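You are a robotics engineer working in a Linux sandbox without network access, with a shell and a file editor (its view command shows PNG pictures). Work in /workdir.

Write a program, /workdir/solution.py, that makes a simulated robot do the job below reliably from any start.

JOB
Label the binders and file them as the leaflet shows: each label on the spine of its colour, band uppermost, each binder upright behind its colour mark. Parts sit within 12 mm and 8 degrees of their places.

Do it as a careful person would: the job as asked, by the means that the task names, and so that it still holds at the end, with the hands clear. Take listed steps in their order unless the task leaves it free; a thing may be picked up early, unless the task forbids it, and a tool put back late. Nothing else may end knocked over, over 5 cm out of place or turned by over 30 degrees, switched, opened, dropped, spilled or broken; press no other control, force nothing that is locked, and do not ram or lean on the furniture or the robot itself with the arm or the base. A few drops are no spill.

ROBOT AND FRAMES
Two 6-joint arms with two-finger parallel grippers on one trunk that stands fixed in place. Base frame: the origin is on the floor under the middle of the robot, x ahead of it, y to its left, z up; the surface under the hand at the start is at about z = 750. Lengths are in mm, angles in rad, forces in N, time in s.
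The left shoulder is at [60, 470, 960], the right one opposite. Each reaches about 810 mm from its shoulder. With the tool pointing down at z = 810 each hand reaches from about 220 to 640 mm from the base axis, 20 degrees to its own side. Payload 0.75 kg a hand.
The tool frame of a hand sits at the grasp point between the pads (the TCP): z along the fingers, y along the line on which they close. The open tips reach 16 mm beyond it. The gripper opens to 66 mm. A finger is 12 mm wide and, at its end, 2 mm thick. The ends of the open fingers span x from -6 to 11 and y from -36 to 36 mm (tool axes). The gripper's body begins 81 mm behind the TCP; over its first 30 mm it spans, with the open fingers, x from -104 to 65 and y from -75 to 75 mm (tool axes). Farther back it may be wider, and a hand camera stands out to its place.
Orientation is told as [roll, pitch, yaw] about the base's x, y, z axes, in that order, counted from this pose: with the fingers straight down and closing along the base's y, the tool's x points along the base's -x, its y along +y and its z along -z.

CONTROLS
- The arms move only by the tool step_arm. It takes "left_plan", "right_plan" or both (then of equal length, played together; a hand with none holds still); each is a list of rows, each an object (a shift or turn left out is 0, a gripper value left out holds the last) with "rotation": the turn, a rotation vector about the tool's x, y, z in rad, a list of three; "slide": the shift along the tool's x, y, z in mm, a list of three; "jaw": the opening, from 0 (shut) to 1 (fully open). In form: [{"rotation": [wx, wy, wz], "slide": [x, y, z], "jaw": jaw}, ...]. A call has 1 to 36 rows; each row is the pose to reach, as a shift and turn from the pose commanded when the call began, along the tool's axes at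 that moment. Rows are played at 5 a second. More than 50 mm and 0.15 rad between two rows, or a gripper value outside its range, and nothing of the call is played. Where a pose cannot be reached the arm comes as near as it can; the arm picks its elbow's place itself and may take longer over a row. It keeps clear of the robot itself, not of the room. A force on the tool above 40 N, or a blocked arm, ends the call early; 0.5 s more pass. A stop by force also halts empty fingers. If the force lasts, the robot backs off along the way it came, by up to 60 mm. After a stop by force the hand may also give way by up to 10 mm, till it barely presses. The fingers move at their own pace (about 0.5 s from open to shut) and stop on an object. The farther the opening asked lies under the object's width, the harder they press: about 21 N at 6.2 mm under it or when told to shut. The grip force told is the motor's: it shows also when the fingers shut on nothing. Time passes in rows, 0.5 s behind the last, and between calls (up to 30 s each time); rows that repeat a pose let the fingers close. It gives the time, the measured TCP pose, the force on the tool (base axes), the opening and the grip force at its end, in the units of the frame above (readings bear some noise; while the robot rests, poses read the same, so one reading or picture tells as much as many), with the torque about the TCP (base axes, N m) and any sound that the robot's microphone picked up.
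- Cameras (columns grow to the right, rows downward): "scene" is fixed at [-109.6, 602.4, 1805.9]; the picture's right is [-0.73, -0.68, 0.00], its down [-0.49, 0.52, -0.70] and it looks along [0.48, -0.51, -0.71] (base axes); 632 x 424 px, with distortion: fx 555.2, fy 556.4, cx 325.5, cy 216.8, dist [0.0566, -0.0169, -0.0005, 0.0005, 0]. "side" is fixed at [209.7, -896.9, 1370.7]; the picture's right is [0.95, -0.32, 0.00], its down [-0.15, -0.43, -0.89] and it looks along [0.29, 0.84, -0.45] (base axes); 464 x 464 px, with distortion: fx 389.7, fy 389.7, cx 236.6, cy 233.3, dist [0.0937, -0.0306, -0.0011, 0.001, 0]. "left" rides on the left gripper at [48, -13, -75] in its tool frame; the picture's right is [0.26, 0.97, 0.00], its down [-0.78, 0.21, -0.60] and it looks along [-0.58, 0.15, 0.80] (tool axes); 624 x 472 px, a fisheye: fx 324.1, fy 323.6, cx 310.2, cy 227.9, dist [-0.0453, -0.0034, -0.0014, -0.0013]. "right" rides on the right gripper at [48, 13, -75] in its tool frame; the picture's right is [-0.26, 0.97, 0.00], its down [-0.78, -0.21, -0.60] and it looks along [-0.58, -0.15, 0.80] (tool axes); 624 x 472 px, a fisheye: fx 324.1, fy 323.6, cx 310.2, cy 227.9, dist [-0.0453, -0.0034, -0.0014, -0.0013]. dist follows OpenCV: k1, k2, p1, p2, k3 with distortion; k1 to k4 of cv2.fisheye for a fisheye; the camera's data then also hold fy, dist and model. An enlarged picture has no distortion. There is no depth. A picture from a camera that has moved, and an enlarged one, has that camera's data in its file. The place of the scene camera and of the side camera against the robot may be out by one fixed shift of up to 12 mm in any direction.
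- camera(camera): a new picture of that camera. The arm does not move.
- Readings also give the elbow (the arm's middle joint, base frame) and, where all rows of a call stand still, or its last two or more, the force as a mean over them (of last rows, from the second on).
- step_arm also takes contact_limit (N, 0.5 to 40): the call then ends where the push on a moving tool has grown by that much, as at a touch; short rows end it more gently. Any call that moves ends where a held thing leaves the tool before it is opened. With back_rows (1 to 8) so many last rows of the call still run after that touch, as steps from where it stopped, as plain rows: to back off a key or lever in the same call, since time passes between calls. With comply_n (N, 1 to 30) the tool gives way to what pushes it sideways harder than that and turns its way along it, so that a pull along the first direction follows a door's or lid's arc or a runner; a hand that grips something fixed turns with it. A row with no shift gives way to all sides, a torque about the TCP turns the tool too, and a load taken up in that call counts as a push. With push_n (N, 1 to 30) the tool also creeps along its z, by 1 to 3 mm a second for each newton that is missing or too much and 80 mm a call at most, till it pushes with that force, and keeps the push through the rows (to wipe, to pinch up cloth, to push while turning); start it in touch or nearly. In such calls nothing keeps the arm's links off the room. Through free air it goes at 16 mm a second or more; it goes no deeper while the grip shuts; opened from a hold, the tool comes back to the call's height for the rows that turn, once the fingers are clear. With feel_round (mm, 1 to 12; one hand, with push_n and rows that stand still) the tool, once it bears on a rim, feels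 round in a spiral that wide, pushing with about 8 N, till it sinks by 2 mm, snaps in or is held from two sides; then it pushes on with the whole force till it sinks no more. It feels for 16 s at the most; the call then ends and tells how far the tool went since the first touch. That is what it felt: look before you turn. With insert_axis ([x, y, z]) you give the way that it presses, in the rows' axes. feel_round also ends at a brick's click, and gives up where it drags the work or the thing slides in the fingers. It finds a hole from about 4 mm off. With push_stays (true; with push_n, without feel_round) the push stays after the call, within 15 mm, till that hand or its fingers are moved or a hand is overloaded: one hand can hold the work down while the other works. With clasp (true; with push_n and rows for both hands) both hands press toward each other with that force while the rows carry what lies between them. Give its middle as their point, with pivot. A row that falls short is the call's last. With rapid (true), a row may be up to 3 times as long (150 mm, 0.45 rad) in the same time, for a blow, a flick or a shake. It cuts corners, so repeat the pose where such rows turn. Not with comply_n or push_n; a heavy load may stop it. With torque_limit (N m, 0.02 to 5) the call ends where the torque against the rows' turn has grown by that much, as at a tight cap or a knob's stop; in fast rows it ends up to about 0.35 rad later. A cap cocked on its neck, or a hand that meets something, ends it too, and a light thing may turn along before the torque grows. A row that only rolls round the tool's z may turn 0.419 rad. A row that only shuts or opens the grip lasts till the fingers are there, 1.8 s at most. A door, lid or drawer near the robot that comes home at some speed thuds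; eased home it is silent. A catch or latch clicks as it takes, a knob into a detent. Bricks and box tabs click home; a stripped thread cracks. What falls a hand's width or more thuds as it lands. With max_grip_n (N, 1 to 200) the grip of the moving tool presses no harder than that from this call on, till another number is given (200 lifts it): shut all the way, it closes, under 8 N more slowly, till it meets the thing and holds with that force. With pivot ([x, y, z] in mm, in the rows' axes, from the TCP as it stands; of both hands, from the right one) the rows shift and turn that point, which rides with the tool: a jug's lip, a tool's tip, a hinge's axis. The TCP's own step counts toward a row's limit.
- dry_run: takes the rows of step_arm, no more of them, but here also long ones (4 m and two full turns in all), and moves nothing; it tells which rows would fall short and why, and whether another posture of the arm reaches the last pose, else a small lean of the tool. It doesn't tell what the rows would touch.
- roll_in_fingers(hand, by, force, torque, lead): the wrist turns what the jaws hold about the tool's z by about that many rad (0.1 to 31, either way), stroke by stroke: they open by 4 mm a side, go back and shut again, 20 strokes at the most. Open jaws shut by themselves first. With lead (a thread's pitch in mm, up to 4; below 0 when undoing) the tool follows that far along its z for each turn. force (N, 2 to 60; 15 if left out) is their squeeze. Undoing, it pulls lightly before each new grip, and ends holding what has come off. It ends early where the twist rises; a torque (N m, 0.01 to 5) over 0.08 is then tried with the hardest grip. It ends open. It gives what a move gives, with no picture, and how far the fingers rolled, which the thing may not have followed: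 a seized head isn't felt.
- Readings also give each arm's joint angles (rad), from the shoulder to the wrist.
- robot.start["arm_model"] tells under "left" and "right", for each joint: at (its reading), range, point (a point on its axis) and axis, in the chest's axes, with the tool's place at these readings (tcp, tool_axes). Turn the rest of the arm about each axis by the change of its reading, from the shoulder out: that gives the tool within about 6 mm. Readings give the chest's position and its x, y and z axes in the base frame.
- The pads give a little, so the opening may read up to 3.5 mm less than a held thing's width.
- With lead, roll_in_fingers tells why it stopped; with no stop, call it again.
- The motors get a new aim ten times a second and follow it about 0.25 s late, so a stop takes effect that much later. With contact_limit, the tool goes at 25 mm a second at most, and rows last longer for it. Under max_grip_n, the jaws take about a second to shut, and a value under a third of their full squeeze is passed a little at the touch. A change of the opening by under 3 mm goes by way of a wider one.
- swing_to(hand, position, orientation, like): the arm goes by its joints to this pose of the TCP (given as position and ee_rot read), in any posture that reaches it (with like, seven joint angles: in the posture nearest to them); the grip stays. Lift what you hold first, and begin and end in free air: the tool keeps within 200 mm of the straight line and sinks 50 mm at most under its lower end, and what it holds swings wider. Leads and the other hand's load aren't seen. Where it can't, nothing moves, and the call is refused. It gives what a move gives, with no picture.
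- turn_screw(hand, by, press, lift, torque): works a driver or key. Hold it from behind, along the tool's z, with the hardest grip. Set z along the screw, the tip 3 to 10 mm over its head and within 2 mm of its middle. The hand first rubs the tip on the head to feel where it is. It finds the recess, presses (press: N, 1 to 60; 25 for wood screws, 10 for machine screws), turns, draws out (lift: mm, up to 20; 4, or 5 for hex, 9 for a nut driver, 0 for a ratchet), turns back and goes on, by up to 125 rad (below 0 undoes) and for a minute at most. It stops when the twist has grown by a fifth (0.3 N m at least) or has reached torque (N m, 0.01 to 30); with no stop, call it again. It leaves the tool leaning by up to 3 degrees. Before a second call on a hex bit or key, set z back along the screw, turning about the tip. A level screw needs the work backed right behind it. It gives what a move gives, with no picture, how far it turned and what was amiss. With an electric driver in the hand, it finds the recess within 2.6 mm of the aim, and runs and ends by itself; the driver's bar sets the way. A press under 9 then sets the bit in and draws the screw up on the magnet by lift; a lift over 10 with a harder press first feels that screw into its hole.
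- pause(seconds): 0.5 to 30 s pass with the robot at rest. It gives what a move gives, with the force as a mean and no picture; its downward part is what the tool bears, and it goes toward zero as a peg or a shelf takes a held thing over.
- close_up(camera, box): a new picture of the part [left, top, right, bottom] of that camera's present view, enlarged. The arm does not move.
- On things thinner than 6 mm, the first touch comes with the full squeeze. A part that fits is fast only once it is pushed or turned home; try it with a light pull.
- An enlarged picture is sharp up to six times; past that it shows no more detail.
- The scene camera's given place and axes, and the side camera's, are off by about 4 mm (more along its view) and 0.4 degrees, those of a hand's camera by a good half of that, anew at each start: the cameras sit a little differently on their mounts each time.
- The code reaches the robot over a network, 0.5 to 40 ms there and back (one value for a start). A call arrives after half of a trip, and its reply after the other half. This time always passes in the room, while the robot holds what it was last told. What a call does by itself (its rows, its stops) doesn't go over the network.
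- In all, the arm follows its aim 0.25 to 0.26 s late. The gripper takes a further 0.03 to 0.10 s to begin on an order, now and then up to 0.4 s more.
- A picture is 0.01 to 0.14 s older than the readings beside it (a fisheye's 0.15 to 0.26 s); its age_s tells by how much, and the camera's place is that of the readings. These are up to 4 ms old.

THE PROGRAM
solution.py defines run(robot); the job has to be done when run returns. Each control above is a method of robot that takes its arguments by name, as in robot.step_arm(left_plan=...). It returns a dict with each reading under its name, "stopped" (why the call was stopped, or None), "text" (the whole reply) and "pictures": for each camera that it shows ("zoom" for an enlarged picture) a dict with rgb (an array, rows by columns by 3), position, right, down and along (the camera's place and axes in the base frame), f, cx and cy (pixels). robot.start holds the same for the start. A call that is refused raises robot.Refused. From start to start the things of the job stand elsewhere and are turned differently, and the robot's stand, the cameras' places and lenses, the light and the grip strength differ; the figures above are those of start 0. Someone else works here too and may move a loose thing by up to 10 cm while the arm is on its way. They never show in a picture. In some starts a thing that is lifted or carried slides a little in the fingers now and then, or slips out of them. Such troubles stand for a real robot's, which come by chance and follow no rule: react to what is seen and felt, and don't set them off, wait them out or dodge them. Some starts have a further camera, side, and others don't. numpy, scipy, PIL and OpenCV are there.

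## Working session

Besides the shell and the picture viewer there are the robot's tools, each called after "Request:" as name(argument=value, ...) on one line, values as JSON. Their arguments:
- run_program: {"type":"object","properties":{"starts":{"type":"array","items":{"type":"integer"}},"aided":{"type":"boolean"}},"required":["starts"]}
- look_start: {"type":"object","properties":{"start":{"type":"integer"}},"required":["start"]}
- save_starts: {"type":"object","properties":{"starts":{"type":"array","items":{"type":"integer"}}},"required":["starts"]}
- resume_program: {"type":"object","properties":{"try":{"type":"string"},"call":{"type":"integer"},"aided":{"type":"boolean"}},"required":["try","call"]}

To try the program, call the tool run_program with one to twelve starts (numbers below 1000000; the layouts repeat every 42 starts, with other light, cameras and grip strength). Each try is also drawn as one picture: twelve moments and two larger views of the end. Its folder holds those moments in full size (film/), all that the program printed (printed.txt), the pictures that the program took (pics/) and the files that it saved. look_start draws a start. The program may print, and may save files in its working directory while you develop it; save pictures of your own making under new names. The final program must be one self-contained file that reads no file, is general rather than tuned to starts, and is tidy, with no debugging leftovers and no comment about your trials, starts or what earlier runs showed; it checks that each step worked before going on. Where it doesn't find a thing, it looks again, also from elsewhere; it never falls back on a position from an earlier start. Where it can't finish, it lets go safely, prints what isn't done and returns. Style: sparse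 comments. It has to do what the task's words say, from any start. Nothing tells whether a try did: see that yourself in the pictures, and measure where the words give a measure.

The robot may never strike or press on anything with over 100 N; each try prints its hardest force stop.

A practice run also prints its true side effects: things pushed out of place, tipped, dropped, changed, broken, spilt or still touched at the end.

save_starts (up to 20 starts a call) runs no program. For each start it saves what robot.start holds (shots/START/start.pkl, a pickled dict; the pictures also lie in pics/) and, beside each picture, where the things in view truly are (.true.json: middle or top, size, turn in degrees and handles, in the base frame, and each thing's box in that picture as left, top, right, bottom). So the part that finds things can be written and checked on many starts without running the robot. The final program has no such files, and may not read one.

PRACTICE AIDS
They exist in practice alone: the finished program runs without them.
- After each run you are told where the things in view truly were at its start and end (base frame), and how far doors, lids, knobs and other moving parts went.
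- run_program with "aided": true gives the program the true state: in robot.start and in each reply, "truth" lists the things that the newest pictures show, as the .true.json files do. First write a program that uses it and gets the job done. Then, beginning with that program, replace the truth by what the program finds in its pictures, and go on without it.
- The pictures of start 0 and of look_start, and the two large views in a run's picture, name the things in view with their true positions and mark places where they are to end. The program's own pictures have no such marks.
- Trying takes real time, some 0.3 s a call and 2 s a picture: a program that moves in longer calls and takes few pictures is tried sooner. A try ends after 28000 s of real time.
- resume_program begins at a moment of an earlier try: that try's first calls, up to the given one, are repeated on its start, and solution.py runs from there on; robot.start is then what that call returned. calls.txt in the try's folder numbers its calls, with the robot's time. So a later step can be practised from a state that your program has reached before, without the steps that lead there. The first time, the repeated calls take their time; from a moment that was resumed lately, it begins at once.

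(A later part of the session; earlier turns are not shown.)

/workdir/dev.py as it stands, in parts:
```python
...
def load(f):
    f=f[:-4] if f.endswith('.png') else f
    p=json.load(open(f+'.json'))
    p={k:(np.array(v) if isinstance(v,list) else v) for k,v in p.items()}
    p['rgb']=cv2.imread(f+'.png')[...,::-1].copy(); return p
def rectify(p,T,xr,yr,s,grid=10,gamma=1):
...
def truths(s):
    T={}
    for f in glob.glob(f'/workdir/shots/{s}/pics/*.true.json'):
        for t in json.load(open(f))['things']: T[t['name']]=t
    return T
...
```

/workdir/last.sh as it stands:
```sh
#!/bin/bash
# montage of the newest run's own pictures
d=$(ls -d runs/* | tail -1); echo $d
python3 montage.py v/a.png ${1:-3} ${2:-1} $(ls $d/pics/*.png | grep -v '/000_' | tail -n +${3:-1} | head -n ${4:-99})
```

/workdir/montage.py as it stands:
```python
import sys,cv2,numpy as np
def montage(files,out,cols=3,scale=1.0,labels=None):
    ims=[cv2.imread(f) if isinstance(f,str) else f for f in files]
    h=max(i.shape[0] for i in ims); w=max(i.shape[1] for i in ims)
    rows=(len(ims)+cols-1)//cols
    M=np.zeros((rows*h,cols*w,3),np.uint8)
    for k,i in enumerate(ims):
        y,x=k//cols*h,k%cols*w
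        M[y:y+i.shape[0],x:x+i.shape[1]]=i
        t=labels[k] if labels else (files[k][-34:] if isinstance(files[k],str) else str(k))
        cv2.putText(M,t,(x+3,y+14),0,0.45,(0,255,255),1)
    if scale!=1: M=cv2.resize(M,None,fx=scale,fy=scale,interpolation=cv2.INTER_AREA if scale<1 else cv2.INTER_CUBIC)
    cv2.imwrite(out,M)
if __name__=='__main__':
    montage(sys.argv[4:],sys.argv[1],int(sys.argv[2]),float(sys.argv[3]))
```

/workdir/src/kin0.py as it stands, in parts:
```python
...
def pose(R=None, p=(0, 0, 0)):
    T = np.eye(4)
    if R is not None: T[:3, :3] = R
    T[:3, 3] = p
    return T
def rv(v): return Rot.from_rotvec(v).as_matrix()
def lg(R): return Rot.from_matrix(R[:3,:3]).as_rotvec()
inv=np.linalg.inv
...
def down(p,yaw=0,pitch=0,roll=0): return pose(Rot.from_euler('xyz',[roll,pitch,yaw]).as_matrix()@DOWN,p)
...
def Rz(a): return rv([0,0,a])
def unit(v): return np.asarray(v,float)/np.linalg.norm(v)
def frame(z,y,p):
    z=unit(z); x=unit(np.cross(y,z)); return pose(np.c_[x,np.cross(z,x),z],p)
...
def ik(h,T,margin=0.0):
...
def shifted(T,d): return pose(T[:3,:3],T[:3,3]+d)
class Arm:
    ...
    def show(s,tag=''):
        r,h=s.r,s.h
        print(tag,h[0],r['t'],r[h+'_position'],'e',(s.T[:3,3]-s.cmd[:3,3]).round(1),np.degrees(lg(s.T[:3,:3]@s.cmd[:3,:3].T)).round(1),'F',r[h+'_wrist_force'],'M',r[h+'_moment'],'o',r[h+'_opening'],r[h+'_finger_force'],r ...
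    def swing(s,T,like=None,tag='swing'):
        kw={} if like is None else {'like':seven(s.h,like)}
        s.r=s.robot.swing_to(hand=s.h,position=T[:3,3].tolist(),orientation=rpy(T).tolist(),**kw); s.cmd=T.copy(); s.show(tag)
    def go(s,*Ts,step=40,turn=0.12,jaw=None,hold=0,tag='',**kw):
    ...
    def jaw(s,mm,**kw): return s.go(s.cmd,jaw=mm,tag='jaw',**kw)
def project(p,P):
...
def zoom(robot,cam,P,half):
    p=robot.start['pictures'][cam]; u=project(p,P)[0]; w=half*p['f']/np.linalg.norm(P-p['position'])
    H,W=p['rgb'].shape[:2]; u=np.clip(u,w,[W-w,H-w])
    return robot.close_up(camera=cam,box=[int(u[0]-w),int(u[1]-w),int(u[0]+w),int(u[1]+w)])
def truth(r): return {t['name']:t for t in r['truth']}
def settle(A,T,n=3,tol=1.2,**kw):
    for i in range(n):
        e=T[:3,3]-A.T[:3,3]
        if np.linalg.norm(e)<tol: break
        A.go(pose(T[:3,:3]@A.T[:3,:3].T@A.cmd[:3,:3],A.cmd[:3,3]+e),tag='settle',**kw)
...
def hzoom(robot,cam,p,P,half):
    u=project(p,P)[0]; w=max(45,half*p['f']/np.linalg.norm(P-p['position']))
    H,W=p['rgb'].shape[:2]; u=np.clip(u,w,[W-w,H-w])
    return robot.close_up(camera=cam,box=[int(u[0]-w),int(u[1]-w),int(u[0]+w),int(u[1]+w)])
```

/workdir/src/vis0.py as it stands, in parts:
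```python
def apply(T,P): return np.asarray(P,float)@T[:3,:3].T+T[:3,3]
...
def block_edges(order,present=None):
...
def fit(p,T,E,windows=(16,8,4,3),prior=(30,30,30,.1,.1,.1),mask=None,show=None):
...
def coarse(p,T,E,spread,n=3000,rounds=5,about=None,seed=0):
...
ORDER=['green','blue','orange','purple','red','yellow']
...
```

View /workdir/v/a.png

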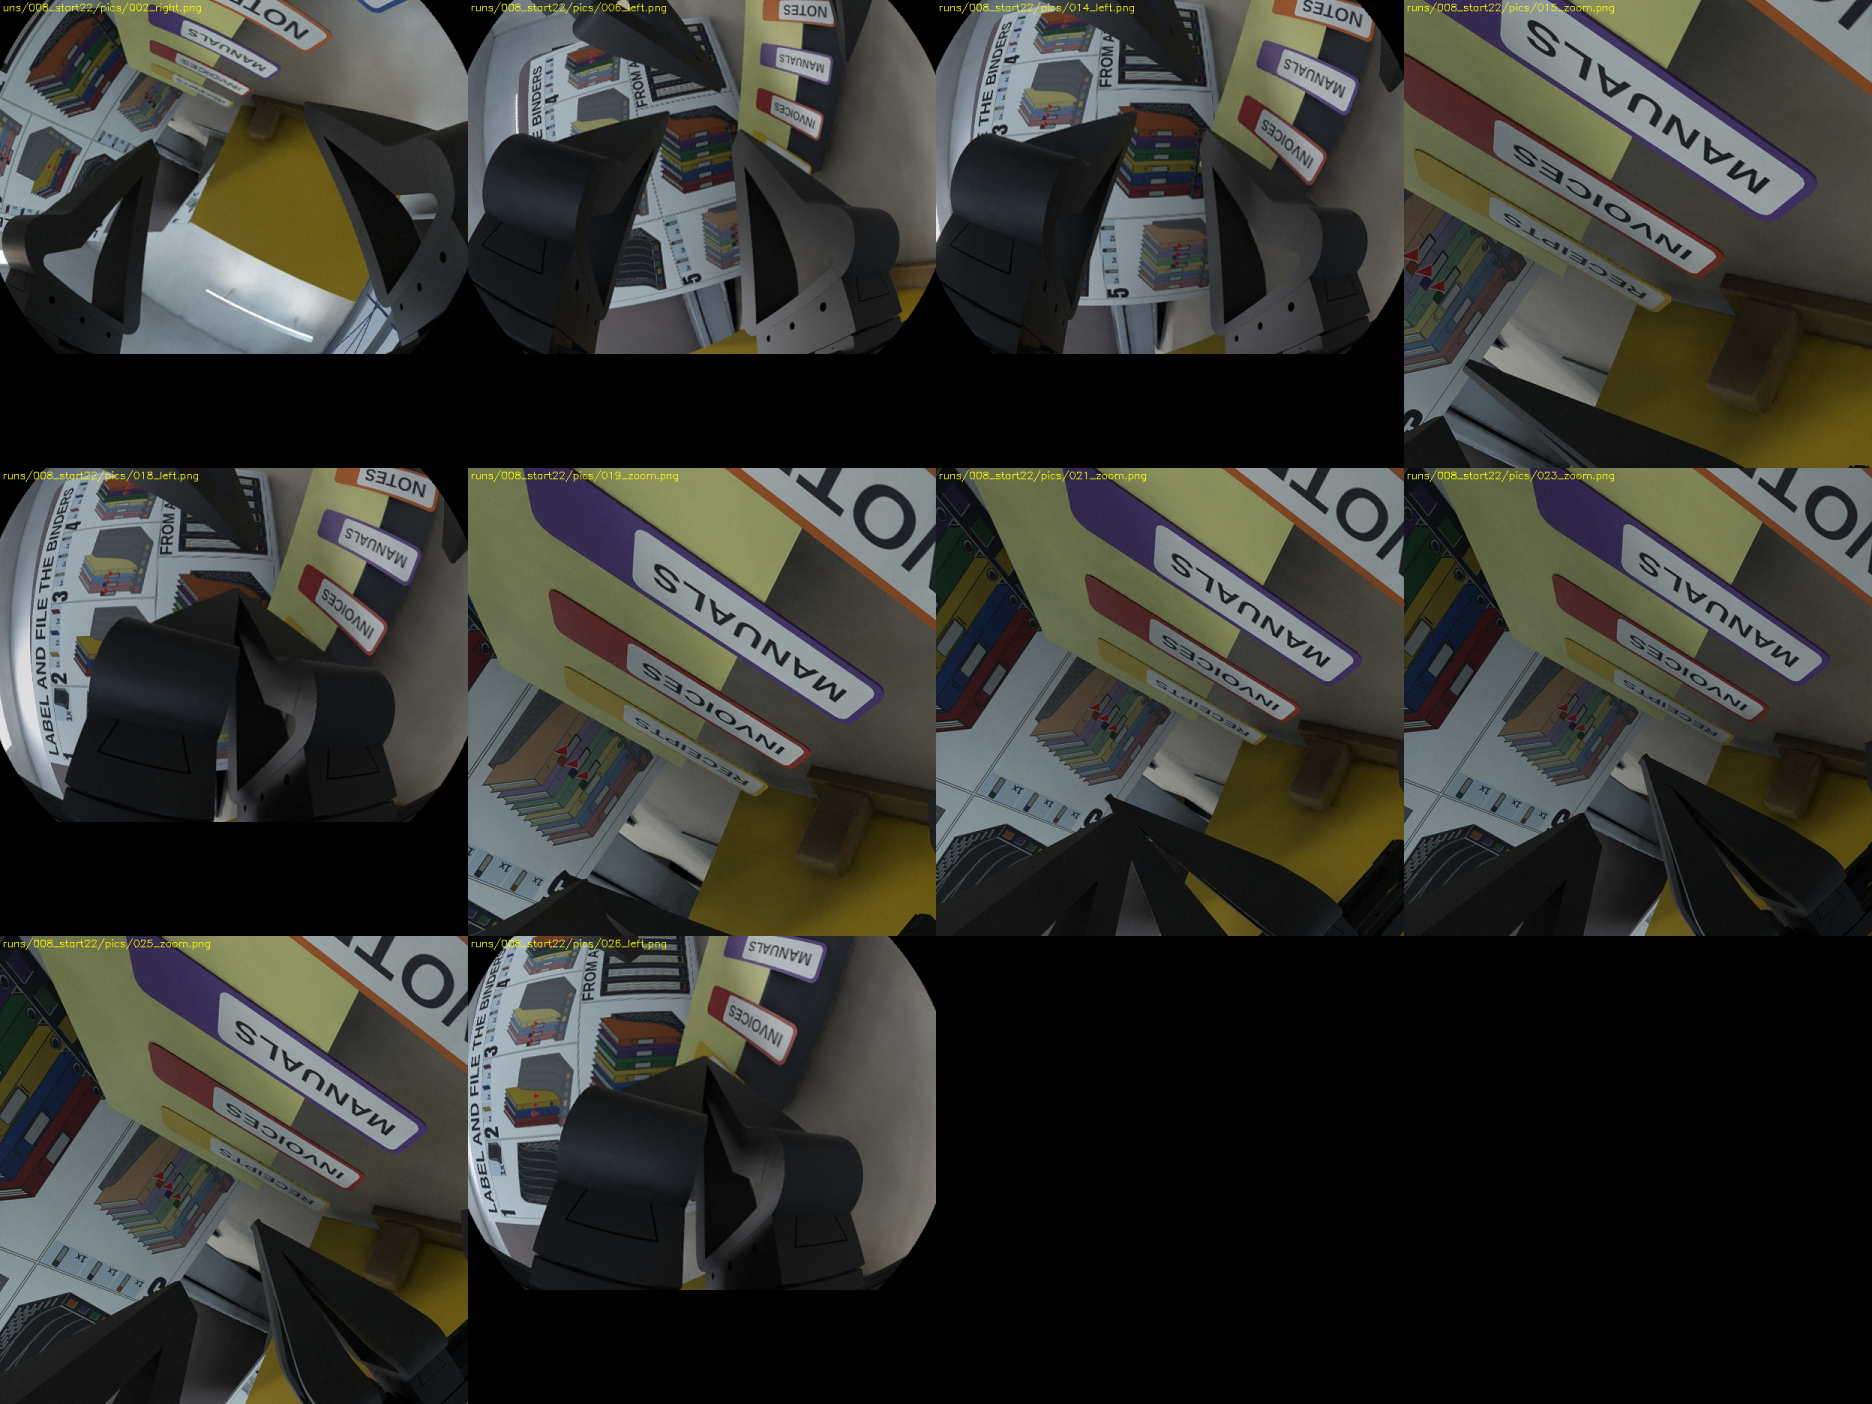

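```bash
cd /workdir; cat > exp1.py <<'E'
def run(robot):
    L,R=Arm(robot,'left'),Arm(robot,'right')
    L.swing(down([300,560,1080],0,0))
    c=robot.start['pictures']['scene']['position']; P=np.array([480,-130,1120.])
    v=unit(c-P); z=unit(np.array([.6,.8,0])-v*(v@[.6,.8,0]))
    out=[]
    for a in (0,np.pi/2):
        T=frame(z,v,P)@pose(Rz(a)); R.swing(T,min(ik('right',T),key=lambda q:abs(q[3])))
        if a: R.jaw(20)
        zoom(robot,'scene',P-110*z,170); zoom(robot,'scene',P-30*z,70); out.append(R.T)
    zoom(robot,'scene',np.array([200,-350,1200.]),330)
    pickle.dump(out,open('log.pkl','wb'))
E
cat src/kin0.py src/vis0.py exp1.py > solution.py
```

```text
(no output)
```

Request:
run_program(starts=[1])

```text
start 1: the program crashed; ended at 11 s after 9 calls; force stops 0; side effects: none; picture: runs/009_start1/film.png
truly, at the start (base frame, mm): binder holder middle [563.0, -376.0, 845.0], turned 13.0 degrees; red binder middle [451.0, 245.0, 842.0], turned -97.0 degrees; red spine label middle [460.0, -51.0, 810.0], turned -54.0 degrees; blue binder middle [467.0, 376.0, 842.0], turned -97.0 degrees; blue spine label middle [523.0, -138.0, 810.0], turned -54.0 degrees; yellow binder middle [441.0, 157.0, 842.0], turned -97.0 degrees; yellow spine label middle [439.0, -21.0, 810.0], turned -54.0 degrees; green binder middle [462.0, 332.0, 842.0], turned -97.0 degrees; green spine label middle [544.0, -168.0, 810.0], turned -54.0 degrees; purple binder middle [446.0, 201.0, 842.0], turned -97.0 degrees; purple spine label middle [481.0, -80.0, 810.0], turned -54.0 degrees; orange binder middle [456.0, 288.0, 842.0], turned -97.0 degrees; orange spine label middle [502.0, -109.0, 810.0], turned -54.0 degrees; label block middle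 [512.0, -80.0, 780.0], turned -54.0 degrees; slotted sorter middle [454.0, 267.0, 775.0], turned -97.0 degrees
truly, at the end (base frame, mm): binder holder middle [563.0, -376.0, 845.0], turned 13.0 degrees; red binder middle [451.0, 245.0, 842.0], turned -97.0 degrees; red spine label middle [460.0, -51.0, 810.0], turned -54.0 degrees; blue binder middle [467.0, 376.0, 842.0], turned -97.0 degrees; blue spine label middle [523.0, -138.0, 810.0], turned -54.0 degrees; yellow binder middle [441.0, 157.0, 842.0], turned -97.0 degrees; yellow spine label middle [439.0, -21.0, 810.0], turned -54.0 degrees; green binder middle [462.0, 332.0, 842.0], turned -97.0 degrees; green spine label middle [544.0, -168.0, 810.0], turned -54.0 degrees; purple binder middle [446.0, 201.0, 842.0], turned -97.0 degrees; purple spine label middle [481.0, -80.0, 810.0], turned -54.0 degrees; orange binder middle [456.0, 288.0, 842.0], turned -97.0 degrees; orange spine label middle [502.0, -109.0, 810.0], turned -54.0 degrees; label block middle [512.0, -80.0, 780.0], turned -54.0 degrees; leaflet middle [726.0, -22.0, 889.0], turned -78.0 degrees; lower shell middle [510.0, 554.0, 760.0], turned -90.0 degrees
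swing l 2.3 [301.6, 559.4, 1075.8] e [ 1.6 -0.6 -4.2] [-0.2  1.   0. ] F [5.4, 0.9, 3.1] M [0.01, 0.07, 0.11] o 65.9 0.0  
swing r 5.6 [482.4, -127.0, 1103.7] e [  2.4   3.  -16.3] [-1.3  1.4 -0.3] F [6.4, 5.0, -1.5] M [-0.06, 0.04, -0.11] o 65.9 0.1  
swing r 9.8 [481.0, -127.0, 1103.8] e [  1.    3.  -16.2] [-1.   1.8  0.2] F [3.7, 2.8, -1.0] M [-0.09, 0.16, -0.07] o 65.9 0.1  
jaw r 10.9 [481.4, -127.5, 1104.2] e [  1.4   2.5 -15.8] [-1.   1.6  0.1] F [4.2, 2.5, -1.2] M [-0.07, 0.12, -0.07] o 20.5 0.0  
Traceback (most recent call last):
  File "solution.py", line 192, in run
    zoom(robot,'scene',np.array([200,-350,1200.]),330)
    ~~~~^^^^^^^^^^^^^^^^^^^^^^^^^^^^^^^^^^^^^^^^^^^^^^
  File "solution.py", line 88, in zoom
    return robot.close_up(camera=cam,box=[int(u[0]-w),int(u[1]-w),int(u[0]+w),int(u[1]+w)])
           ~~~~~~~~~~~~~~^^^^^^^^^^^^^^^^^^^^^^^^^^^^^^^^^^^^^^^^^^^^^^^^^^^^^^^^^^^^^^^^^^
Refused: -5 is not a number from 0 to 424
```

```bash
cd /workdir; python3 - <<'E'
from dev import *
d=sorted(glob.glob('runs/*'))[-1]; Ts=pickle.load(open(d+'/log.pkl','rb')); fs=sorted(glob.glob(d+'/pics/*zoom.png'))
A=Ts[0]@pose(np.array([[0,0,1],[1,0,0],[0,1,0.]]).T); B=Ts[1]@pose(np.array([[0,0,1],[0,1,0],[-1,0,0.]]).T)
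ims=[rectify(load(fs[0]),A,(-270,50),(-140,110),2.4,20,.6),rectify(load(fs[2]),B,(-270,50),(-125,125),2.4,20,.6),rectify(load(fs[1]),A,(-98,30),(-50,50),6,10,.6),rectify(load(fs[3]),B,(-98,30),(-50,50),6,10,.6)]
montage(ims,'v/a.png',2)
E
```

```text
Traceback (most recent call last):
  File "<stdin>", line 2, in <module>
FileNotFoundError: [Errno 2] No such file or directory: 'runs/009_start1/log.pkl'
```

View /workdir/v/a.png

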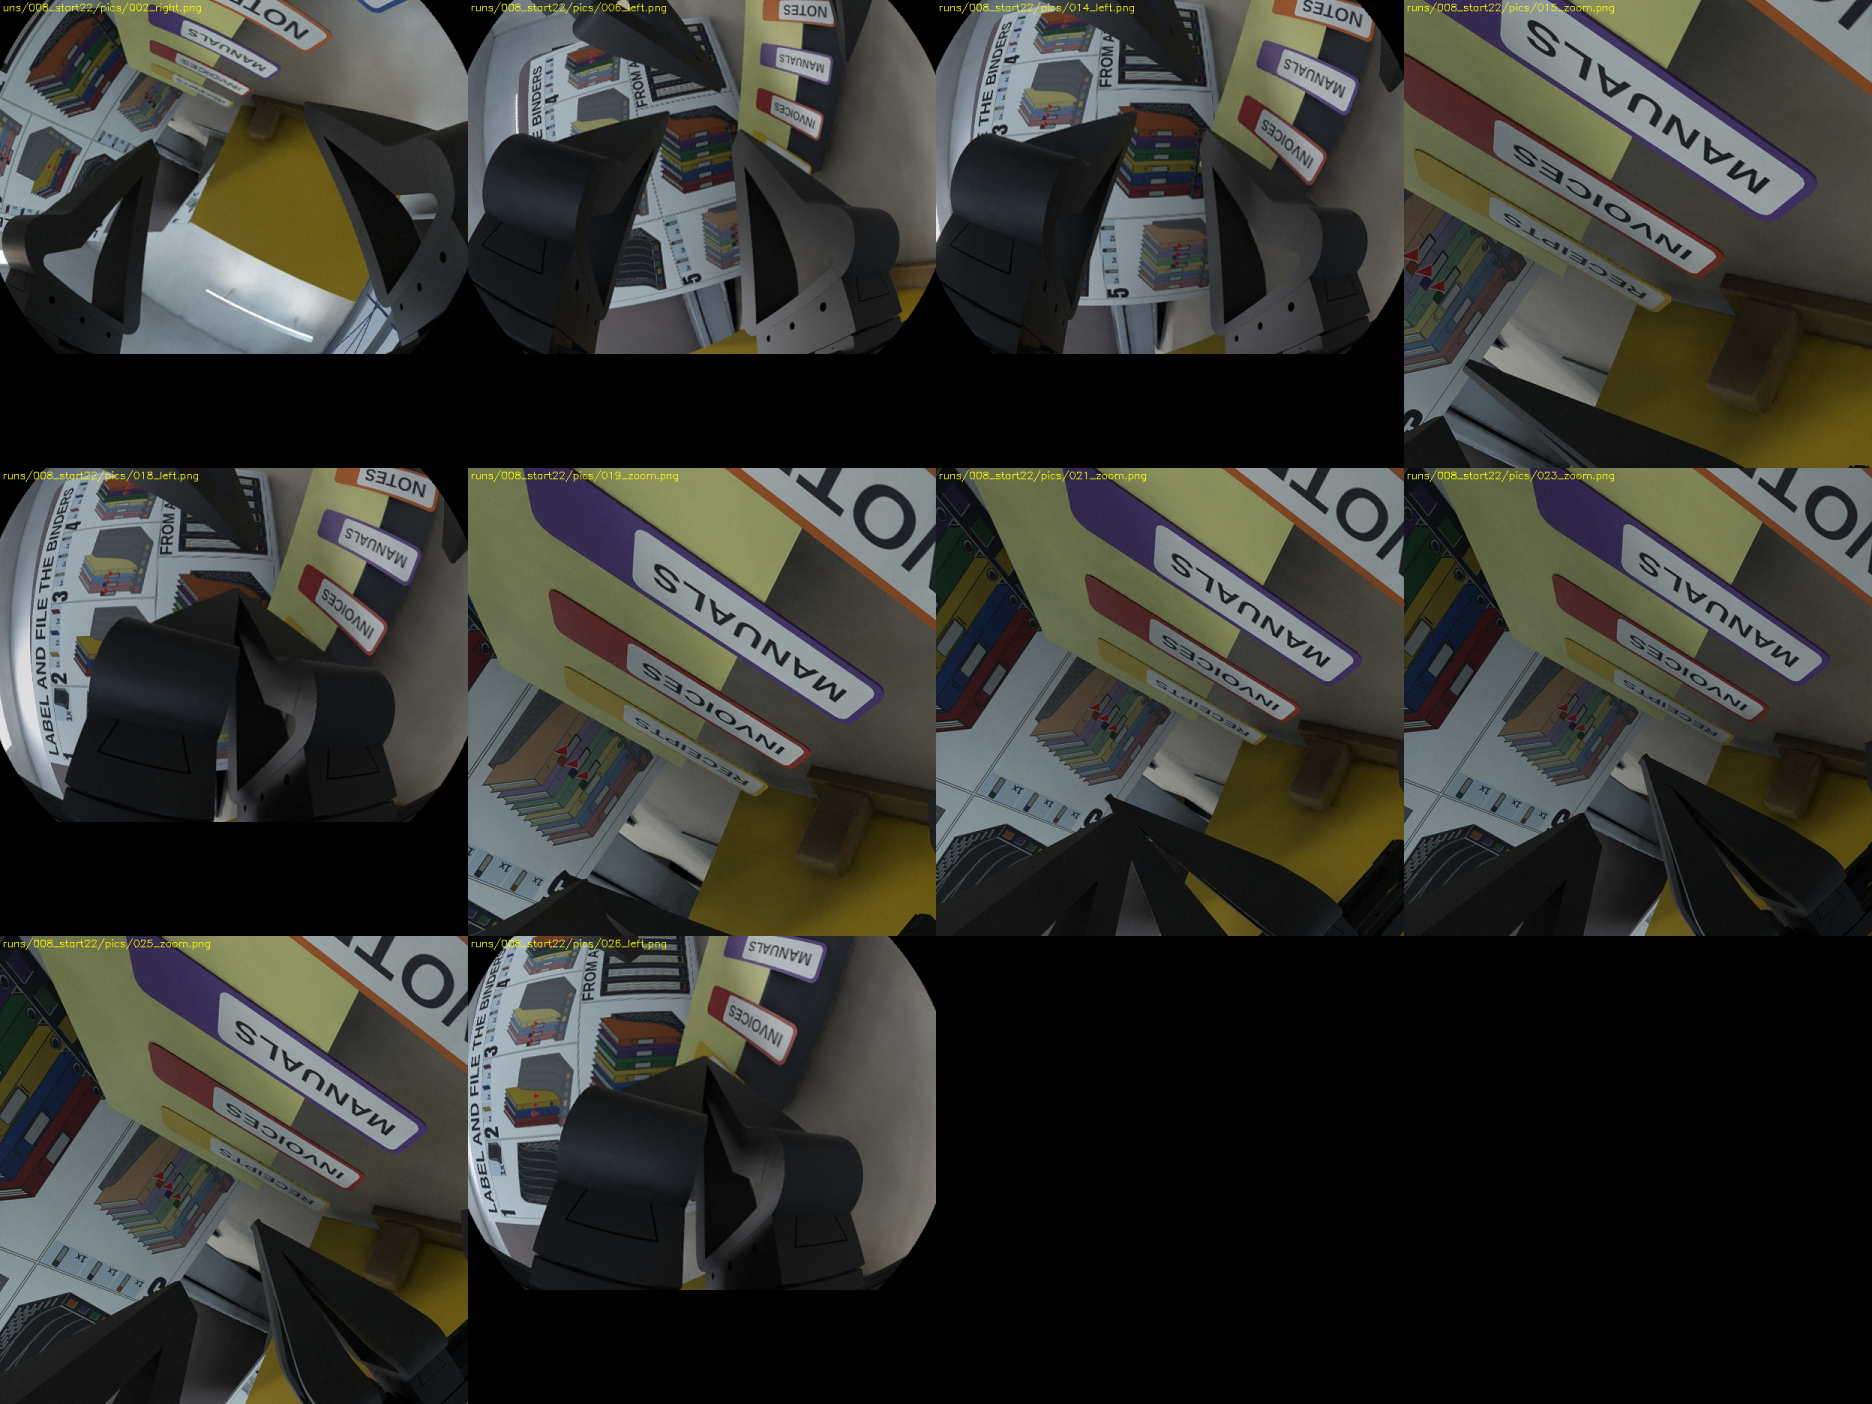

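```bash
cd /workdir; python3 - <<'E'
from dev import *
d=sorted(glob.glob('runs/*'))[-1]; fs=sorted(glob.glob(d+'/pics/*zoom.png'))
c=np.array([185.1,24,1882.5]); P=np.array([480,-130,1120.]); v=unit(c-P); z=unit(np.array([.6,.8,0])-v*(v@[.6,.8,0]))
Ts=[pose(rv(np.radians(e))@(frame(z,v,P)@pose(Rz(a)))[:3,:3],p) for a,p,e in ((0,[482.4,-127,1103.7],[-1.3,1.4,-.3]),(np.pi/2,[481.4,-127.5,1104.2],[-1,1.6,.1]))]
A=Ts[0]@pose(np.array([[0,0,1],[1,0,0],[0,1,0.]]).T); B=Ts[1]@pose(np.array([[0,0,1],[0,1,0],[-1,0,0.]]).T)
ims=[rectify(load(fs[0]),A,(-270,50),(-140,110),2.2,20,.6),rectify(load(fs[2]),B,(-270,50),(-125,125),2.2,20,.6),rectify(load(fs[1]),A,(-98,30),(-50,50),5.5,10,.6),rectify(load(fs[3]),B,(-98,30),(-50,50),5.5,10,.6)]
montage(ims,'v/b.png',2)
E
```

```text
(no output)
```

View /workdir/v/b.png

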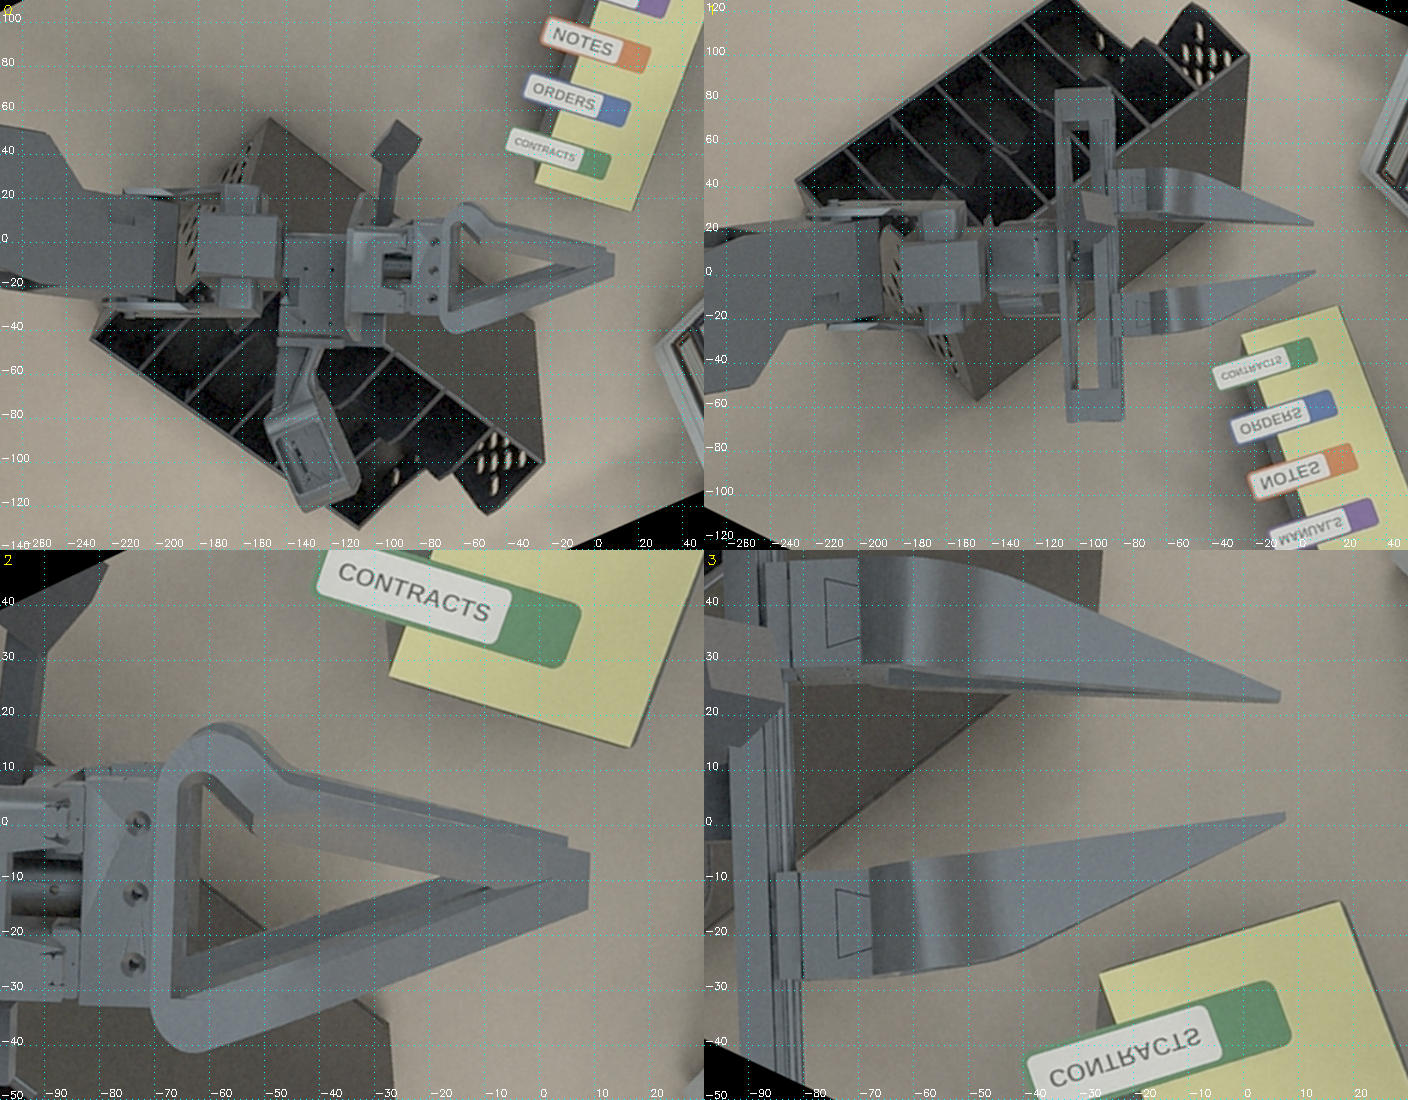

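```bash
cd /workdir; python3 - <<'E'
from dev import *
ims=[]
def draw(p,T,s,col,im):
    c=np.array([[x,y,z] for x in(-1,1) for y in(-1,1) for z in(-1,1)])*np.array(s)/2
    for i in range(8):
        for j in range(i):
            if bin(i^j).count('1')==1:
                P=apply(T,np.linspace(c[i],c[j],30)); P=P[(P-p['position'])@p['along']>200]
                u=project(p,P); u=u[(abs(u)<900).all(1)]
                if len(u)>1: cv2.polylines(im,[u.astype('i4')],False,col,1)
for s in (3,7,11,13,16,33):
    p=load(f'shots/{s}/pics/000_scene'); im=(255*(p['rgb'][...,::-1]/255)**.7).astype('u1').copy(); T=truths(s)
    draw(p,pose(None,[0,0,791]),(380,1200,82),(0,255,255),im)
    if 'leaflet' in T: t=T['leaflet']; draw(p,pose(Rz(np.radians(t['yaw'])),t['centre']),t['size'],(0,255,0),im)
    ims.append(im)
montage(ims,'v/b.png',3)
for s in range(40):
    T=truths(s)
    if 'leaflet' in T: t=T['leaflet']; print(s,t['centre'],t['yaw'],t['size'] if s<5 else '',end='; ')
E
```

```text
2 [666.0, -136.0, 889.0] -102.0 [360.0, 101.0, 279.0]; 4 [723.0, -21.0, 889.0] -97.0 [360.0, 101.0, 279.0]; 6 [709.0, 62.0, 889.0] -89.0 ; 7 [709.0, -4.0, 889.0] -95.0 ; 11 [705.0, -27.0, 889.0] -92.0 ; 12 [698.0, 27.0, 889.0] -91.0 ; 13 [691.0, -102.0, 889.0] -95.0 ; 14 [709.0, 39.0, 889.0] -88.0 ; 15 [715.0, 1.0, 889.0] -89.0 ; 16 [721.0, -98.0, 889.0] -92.0 ; 17 [714.0, 50.0, 889.0] -90.0 ; 19 [721.0, -35.0, 889.0] -92.0 ; 20 [710.0, -61.0, 889.0] -91.0 ; 21 [712.0, -28.0, 889.0] -88.0 ; 22 [698.0, 89.0, 889.0] -85.0 ; 23 [706.0, -75.0, 889.0] -86.0 ; 27 [700.0, 36.0, 889.0] -89.0 ; 28 [702.0, 57.0, 889.0] -90.0 ; 30 [691.0, -39.0, 889.0] -89.0 ; 31 [709.0, 630.0, 892.0] -90.0 ; 32 [700.0, 3.0, 889.0] -93.0 ; 33 [689.0, -43.0, 889.0] -87.0 ; 34 [698.0, 43.0, 889.0] -90.0 ; 35 [686.0, -72.0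, 889.0] -92.0 ; 36 [707.0, -137.0, 889.0] -94.0 ; 37 [706.0, -15.0, 889.0] -87.0 ; 38 [700.0, -98.0, 889.0] -93.0 ; 39 [643.0, -45.0, 889.0] -82.0 ; 
```

View /workdir/v/b.png

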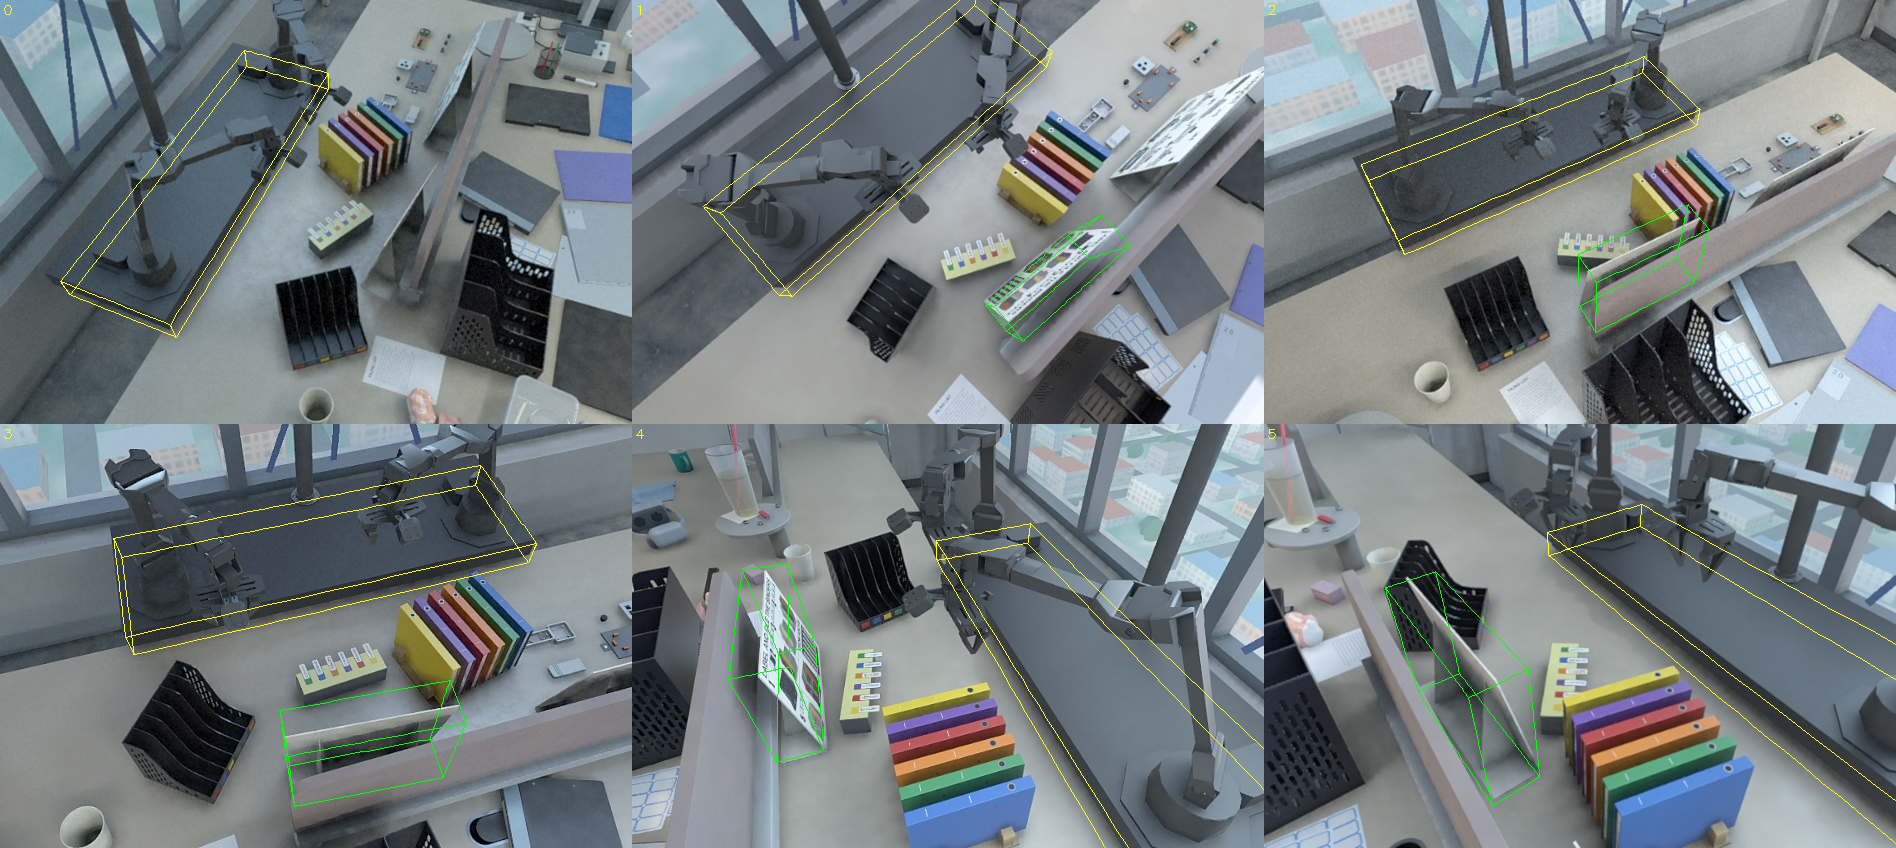

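```bash
cd /workdir; python3 - <<'E'
import re
s=open('src/kin0.py').read()
s=s.replace("H,W=p['rgb'].shape[:2]; u=np.clip(u,w,[W-w,H-w])","H,W=p['rgb'].shape[:2]; w=min(w,H/2-1); u=np.clip(u,w,[W-w,H-w])")
s=s.replace("r['stopped'] or ''","(r['stopped'] or '')[:110]")
open('src/kin0.py','w').write(s)
E
cat > exp1.py <<'E'
def run(robot):
    L,R=Arm(robot,'left'),Arm(robot,'right')
    B=pose(Rz(np.radians(29)),[436,53,810])
    end=apply(B,[-58.3,2.5*36.3,0])
    T=frame(B[:3,:3]@[0,.8,-.6],B[:3,0]*-1,apply(B,[-30,-20,75])); qs=ik('right',T); print(qs)
    R.swing(T,min(qs,key=lambda q:abs(q[3])))
    pr=robot.camera(camera='right')['pictures']['right']
    def G(B,x,z,pitch=.5): return B@frame([np.cos(pitch),0,-np.sin(pitch)],[0,0,-1],[-58.3+x,2.5*36.3,z])
    g=G(B,-50,150); qs=ik('left',g); print(qs)
    L.swing(g,min(qs,key=lambda q:abs(q[3])))
    L.go(G(B,-35,35),jaw=26)
    p=robot.camera(camera='left')['pictures']['left']
    E=block_edges(ORDER)
    T,s=coarse(p,B,E,(5,5,5,.05,.05,.05),about=p['position'])
    T,a,b,sd=fit(p,T,E,(8,4,3,3)); print(s,a,b,T[:3,3]-B[:3,3],np.degrees(lg(T@inv(B))))
    settle(L,G(T,-25,12))
    settle(L,G(T,0,6))
    robot.camera(camera='left')
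    hzoom(robot,'right',pr,end,50)
    L.jaw(0,hold=2)
    robot.camera(camera='left')
    hzoom(robot,'right',pr,end+[10,0,0],60)
    for i in range(3):
        L.go(shifted(L.cmd,[0,0,14]),step=4)
        r=hzoom(robot,'right',pr,end+[10,0,20],70); print(truth(r).get('yellow spine label'))
    robot.camera(camera='left')
E
cat src/kin0.py src/vis0.py exp1.py > solution.py; python3 - <<'E'
from dev import *
B=pose(Rz(np.radians(29)),[436,53,810])
T=frame(B[:3,:3]@[0,.8,-.6],B[:3,0]*-1,apply(B,[-30,-20,75])); print(ik('right',T),T[:3,0])
E
```

```text
[array([ 0.677,  0.918,  0.958,  0.978,  1.255, -1.722]), array([ 0.677,  0.918,  0.958, -2.164, -1.255,  1.42 ])] [ 0.291 -0.525 -0.8  ]
```

```bash
cd /workdir; sed -i 's/B\[:3,0\]\*-1,apply(B,\[-30,-20,75\])/B[:3,0],apply(B,[-30,10,50])/' exp1.py; sed -i 's/    R.swing(T,min(qs,key=lambda q:abs(q\[3\])))/    R.swing(shifted(T,[0,0,100]),min(qs,key=lambda q:abs(q[3]))); R.go(T)/' exp1.py; cat src/kin0.py src/vis0.py exp1.py > solution.py; python3 - <<'E'
from dev import *
B=pose(Rz(np.radians(29)),[436,53,810])
T=frame(B[:3,:3]@[0,.8,-.6],B[:3,0],apply(B,[-30,10,50])); print(ik('right',T),ik('right',shifted(T,[0,0,100])),T[:3,0])
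E
```

```text
[array([0.729, 0.983, 0.918, 0.991, 1.201, 1.427]), array([ 0.729,  0.983,  0.918, -2.15 , -1.201, -1.714])] [array([0.729, 0.871, 0.793, 0.931, 1.336, 1.63 ]), array([ 0.729,  0.871,  0.793, -2.211, -1.336, -1.511])] [-0.291  0.525  0.8  ]
```

Request:
run_program(starts=[28], aided=true)

```text
start 28: the program ran to its end; ended at 17 s after 24 calls; force stops 0; side effects: lb label yellow is still touched; picture: runs/010_start28/film.png
truly, at the start (base frame, mm): binder holder middle [471.0, -312.0, 845.0], turned -1.0 degrees; red binder middle [486.0, 367.0, 842.0], turned -89.0 degrees; red spine label middle [388.0, 89.0, 810.0], turned -61.0 degrees; blue binder middle [483.0, 499.0, 842.0], turned -89.0 degrees; blue spine label middle [440.0, -6.0, 810.0], turned -61.0 degrees; yellow binder middle [488.0, 279.0, 842.0], turned -89.0 degrees; yellow spine label middle [371.0, 120.0, 810.0], turned -61.0 degrees; green binder middle [484.0, 455.0, 842.0], turned -89.0 degrees; green spine label middle [457.0, -38.0, 810.0], turned -61.0 degrees; purple binder middle [487.0, 323.0, 842.0], turned -89.0 degrees; purple spine label middle [405.0, 57.0, 810.0], turned -61.0 degrees; orange binder middle [485.0, 411.0, 842.0], turned -89.0 degrees; orange spine label middle [423.0, 25.0, 810.0], turned -61.0 degrees; label block middle [436.0, 53.0, 780.0], turned -61.0 degrees; slotted sorter middle [485.0, 389.0, 775.0], turned -89.0 degrees; leaflet middle [702.0, 57.0, 889.0], turned -90.0 degrees
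truly, at the end (base frame, mm): binder holder middle [471.0, -312.0, 845.0], turned -1.0 degrees; red binder middle [486.0, 367.0, 842.0], turned -89.0 degrees; red spine label middle [388.0, 89.0, 810.0], turned -61.0 degrees; blue binder middle [483.0, 499.0, 842.0], turned -89.0 degrees; blue spine label middle [440.0, -6.0, 810.0], turned -61.0 degrees; yellow binder middle [488.0, 279.0, 842.0], turned -89.0 degrees; yellow spine label middle [367.0, 115.0, 835.0], turned -61.0 degrees; green binder middle [484.0, 455.0, 842.0], turned -89.0 degrees; green spine label middle [457.0, -38.0, 810.0], turned -61.0 degrees; purple binder middle [487.0, 323.0, 842.0], turned -89.0 degrees; purple spine label middle [405.0, 57.0, 810.0], turned -61.0 degrees; orange binder middle [485.0, 411.0, 842.0], turned -89.0 degrees; orange spine label middle [423.0, 25.0, 810.0], turned -61.0 degrees; label block middle [436.0, 53.0, 780.0], turned -61.0 degrees; leaflet middle [702.0, 57.0, 889.0], turned -90.0 degrees; slotted sorter middle [485.0, 389.0, 775.0], turned -89.0 degrees
[array([0.729, 0.983, 0.918, 0.991, 1.201, 1.427]), array([ 0.729,  0.983,  0.918, -2.15 , -1.201, -1.714])]
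swing r 1.8 [401.7, 44.8, 946.3] e [ -3.2  -2.4 -13.7] [-1.5  0.6  0.5] F [-12.5, -10.1, -0.3] M [-0.03, -0.11, 0.15] o 66.0 0.0  
 r 2.9 [401.8, 45.8, 853.7] e [-3.1 -1.4 -6.3] [-1.1  0.4  0.1] F [1.1, 0.8, 1.9] M [-0.13, 0.08, 0.0] o 66.0 0.1  
[array([-1.396,  0.563,  1.443,  0.981,  1.628,  2.604]), array([-1.396,  0.563,  1.443, -2.16 , -1.628, -0.537])]
swing l 5.9 [297.6, 81.3, 954.5] e [ 0.3  1.4 -5.5] [0.3 0.7 0.4] F [0.2, 1.7, 2.1] M [-0.08, 0.08, 0.07] o 66.0 0.1  
 l 7.0 [308.0, 89.0, 842.3] e [-2.4  1.9 -2.7] [ 0.5  0.7 -0.2] F [-0.9, -1.9, 2.0] M [0.11, 0.08, 0.12] o 26.0 0.1  
0.3790776870260517 79 88 [  1.059 -13.113  -2.696] [ 2.047 -0.635 -3.228]
settle l 8.0 [321.0, 88.6, 817.6] e [-3.8  5.5 -4.6] [0.7 0.6 0.1] F [-1.5, 3.6, 2.9] M [0.1, 0.06, 0.1] o 26.0 0.0  
settle l 8.7 [322.2, 84.5, 816.8] e [-4.1  5.  -7.3] [0.9 0.6 0. ] F [-2.4, 8.0, 3.3] M [-0.14, 0.05, -0.04] o 26.0 0.1  
settle l 9.4 [322.3, 84.1, 816.8] e [ -4.2   4.2 -10.1] [ 1.1  0.6 -0.1] F [-0.5, 0.6, -0.4] M [0.05, -0.09, 0.07] o 26.0 0.0  
settle l 10.1 [346.4, 96.2, 811.7] e [ -2.8   4.3 -12.6] [1.3 0.9 0.2] F [0.6, -8.0, -3.0] M [0.04, 0.01, 0.12] o 26.0 0.2  
settle l 10.9 [346.6, 96.4, 811.7] e [ -1.3   4.7 -15. ] [1.6 1.1 0.3] F [2.4, -7.9, -4.9] M [0.0, 0.13, -0.05] o 26.0 0.9  
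settle l 11.6 [345.9, 98.0, 813.8] e [ -0.4   6.7 -15.4] [1.9 1.  0.3] F [3.1, -8.8, -6.1] M [0.04, 0.1, 0.0] o 26.0 0.1  
jaw l 12.9 [347.5, 97.2, 823.2] e [ 1.2  5.9 -6. ] [ 1.7 -0.3  0.4] F [1.2, -1.2, 2.3] M [0.28, -0.54, 0.11] o 3.7 29.0  
 l 14.3 [347.0, 96.2, 829.2] e [  0.7   4.9 -14. ] [1.9 0.1 0.2] F [2.1, -6.2, -2.9] M [0.19, -0.45, -0.01] o 1.9 29.2  
{'name': 'yellow spine label', 'centre': [370.0, 118.0, 814.0], 'size': [18.0, 66.0, 0.0], 'yaw': -60.0, 'tilt': 16, 'foot_top_z': [805.0, 824.0]}
 l 15.6 [345.2, 93.8, 844.1] e [ -1.1   2.5 -13.1] [ 1.6  0.3 -0. ] F [1.8, -7.9, -2.8] M [0.0, -0.15, 0.0] o 0.0 27.5  
{'name': 'yellow spine label', 'centre': [367.0, 115.0, 825.0], 'size': [18.0, 66.0, 0.0], 'yaw': -61.0, 'tilt': 28, 'foot_top_z': [809.0, 841.0]}
 l 16.9 [344.5, 93.9, 854.8] e [ -1.8   2.6 -16.4] [ 1.8  0.7 -0. ] F [2.5, -6.6, -3.6] M [-0.1, -0.04, -0.1] o 0.0 27.4  
{'name': 'yellow spine label', 'centre': [367.0, 115.0, 835.0], 'size': [18.0, 66.0, 0.0], 'yaw': -61.0, 'tilt': 29, 'foot_top_z': [819.0, 852.0]}
```

```bash
cd /workdir; ./last.sh 4 0.66 2
```

```text
runs/010_start28
```

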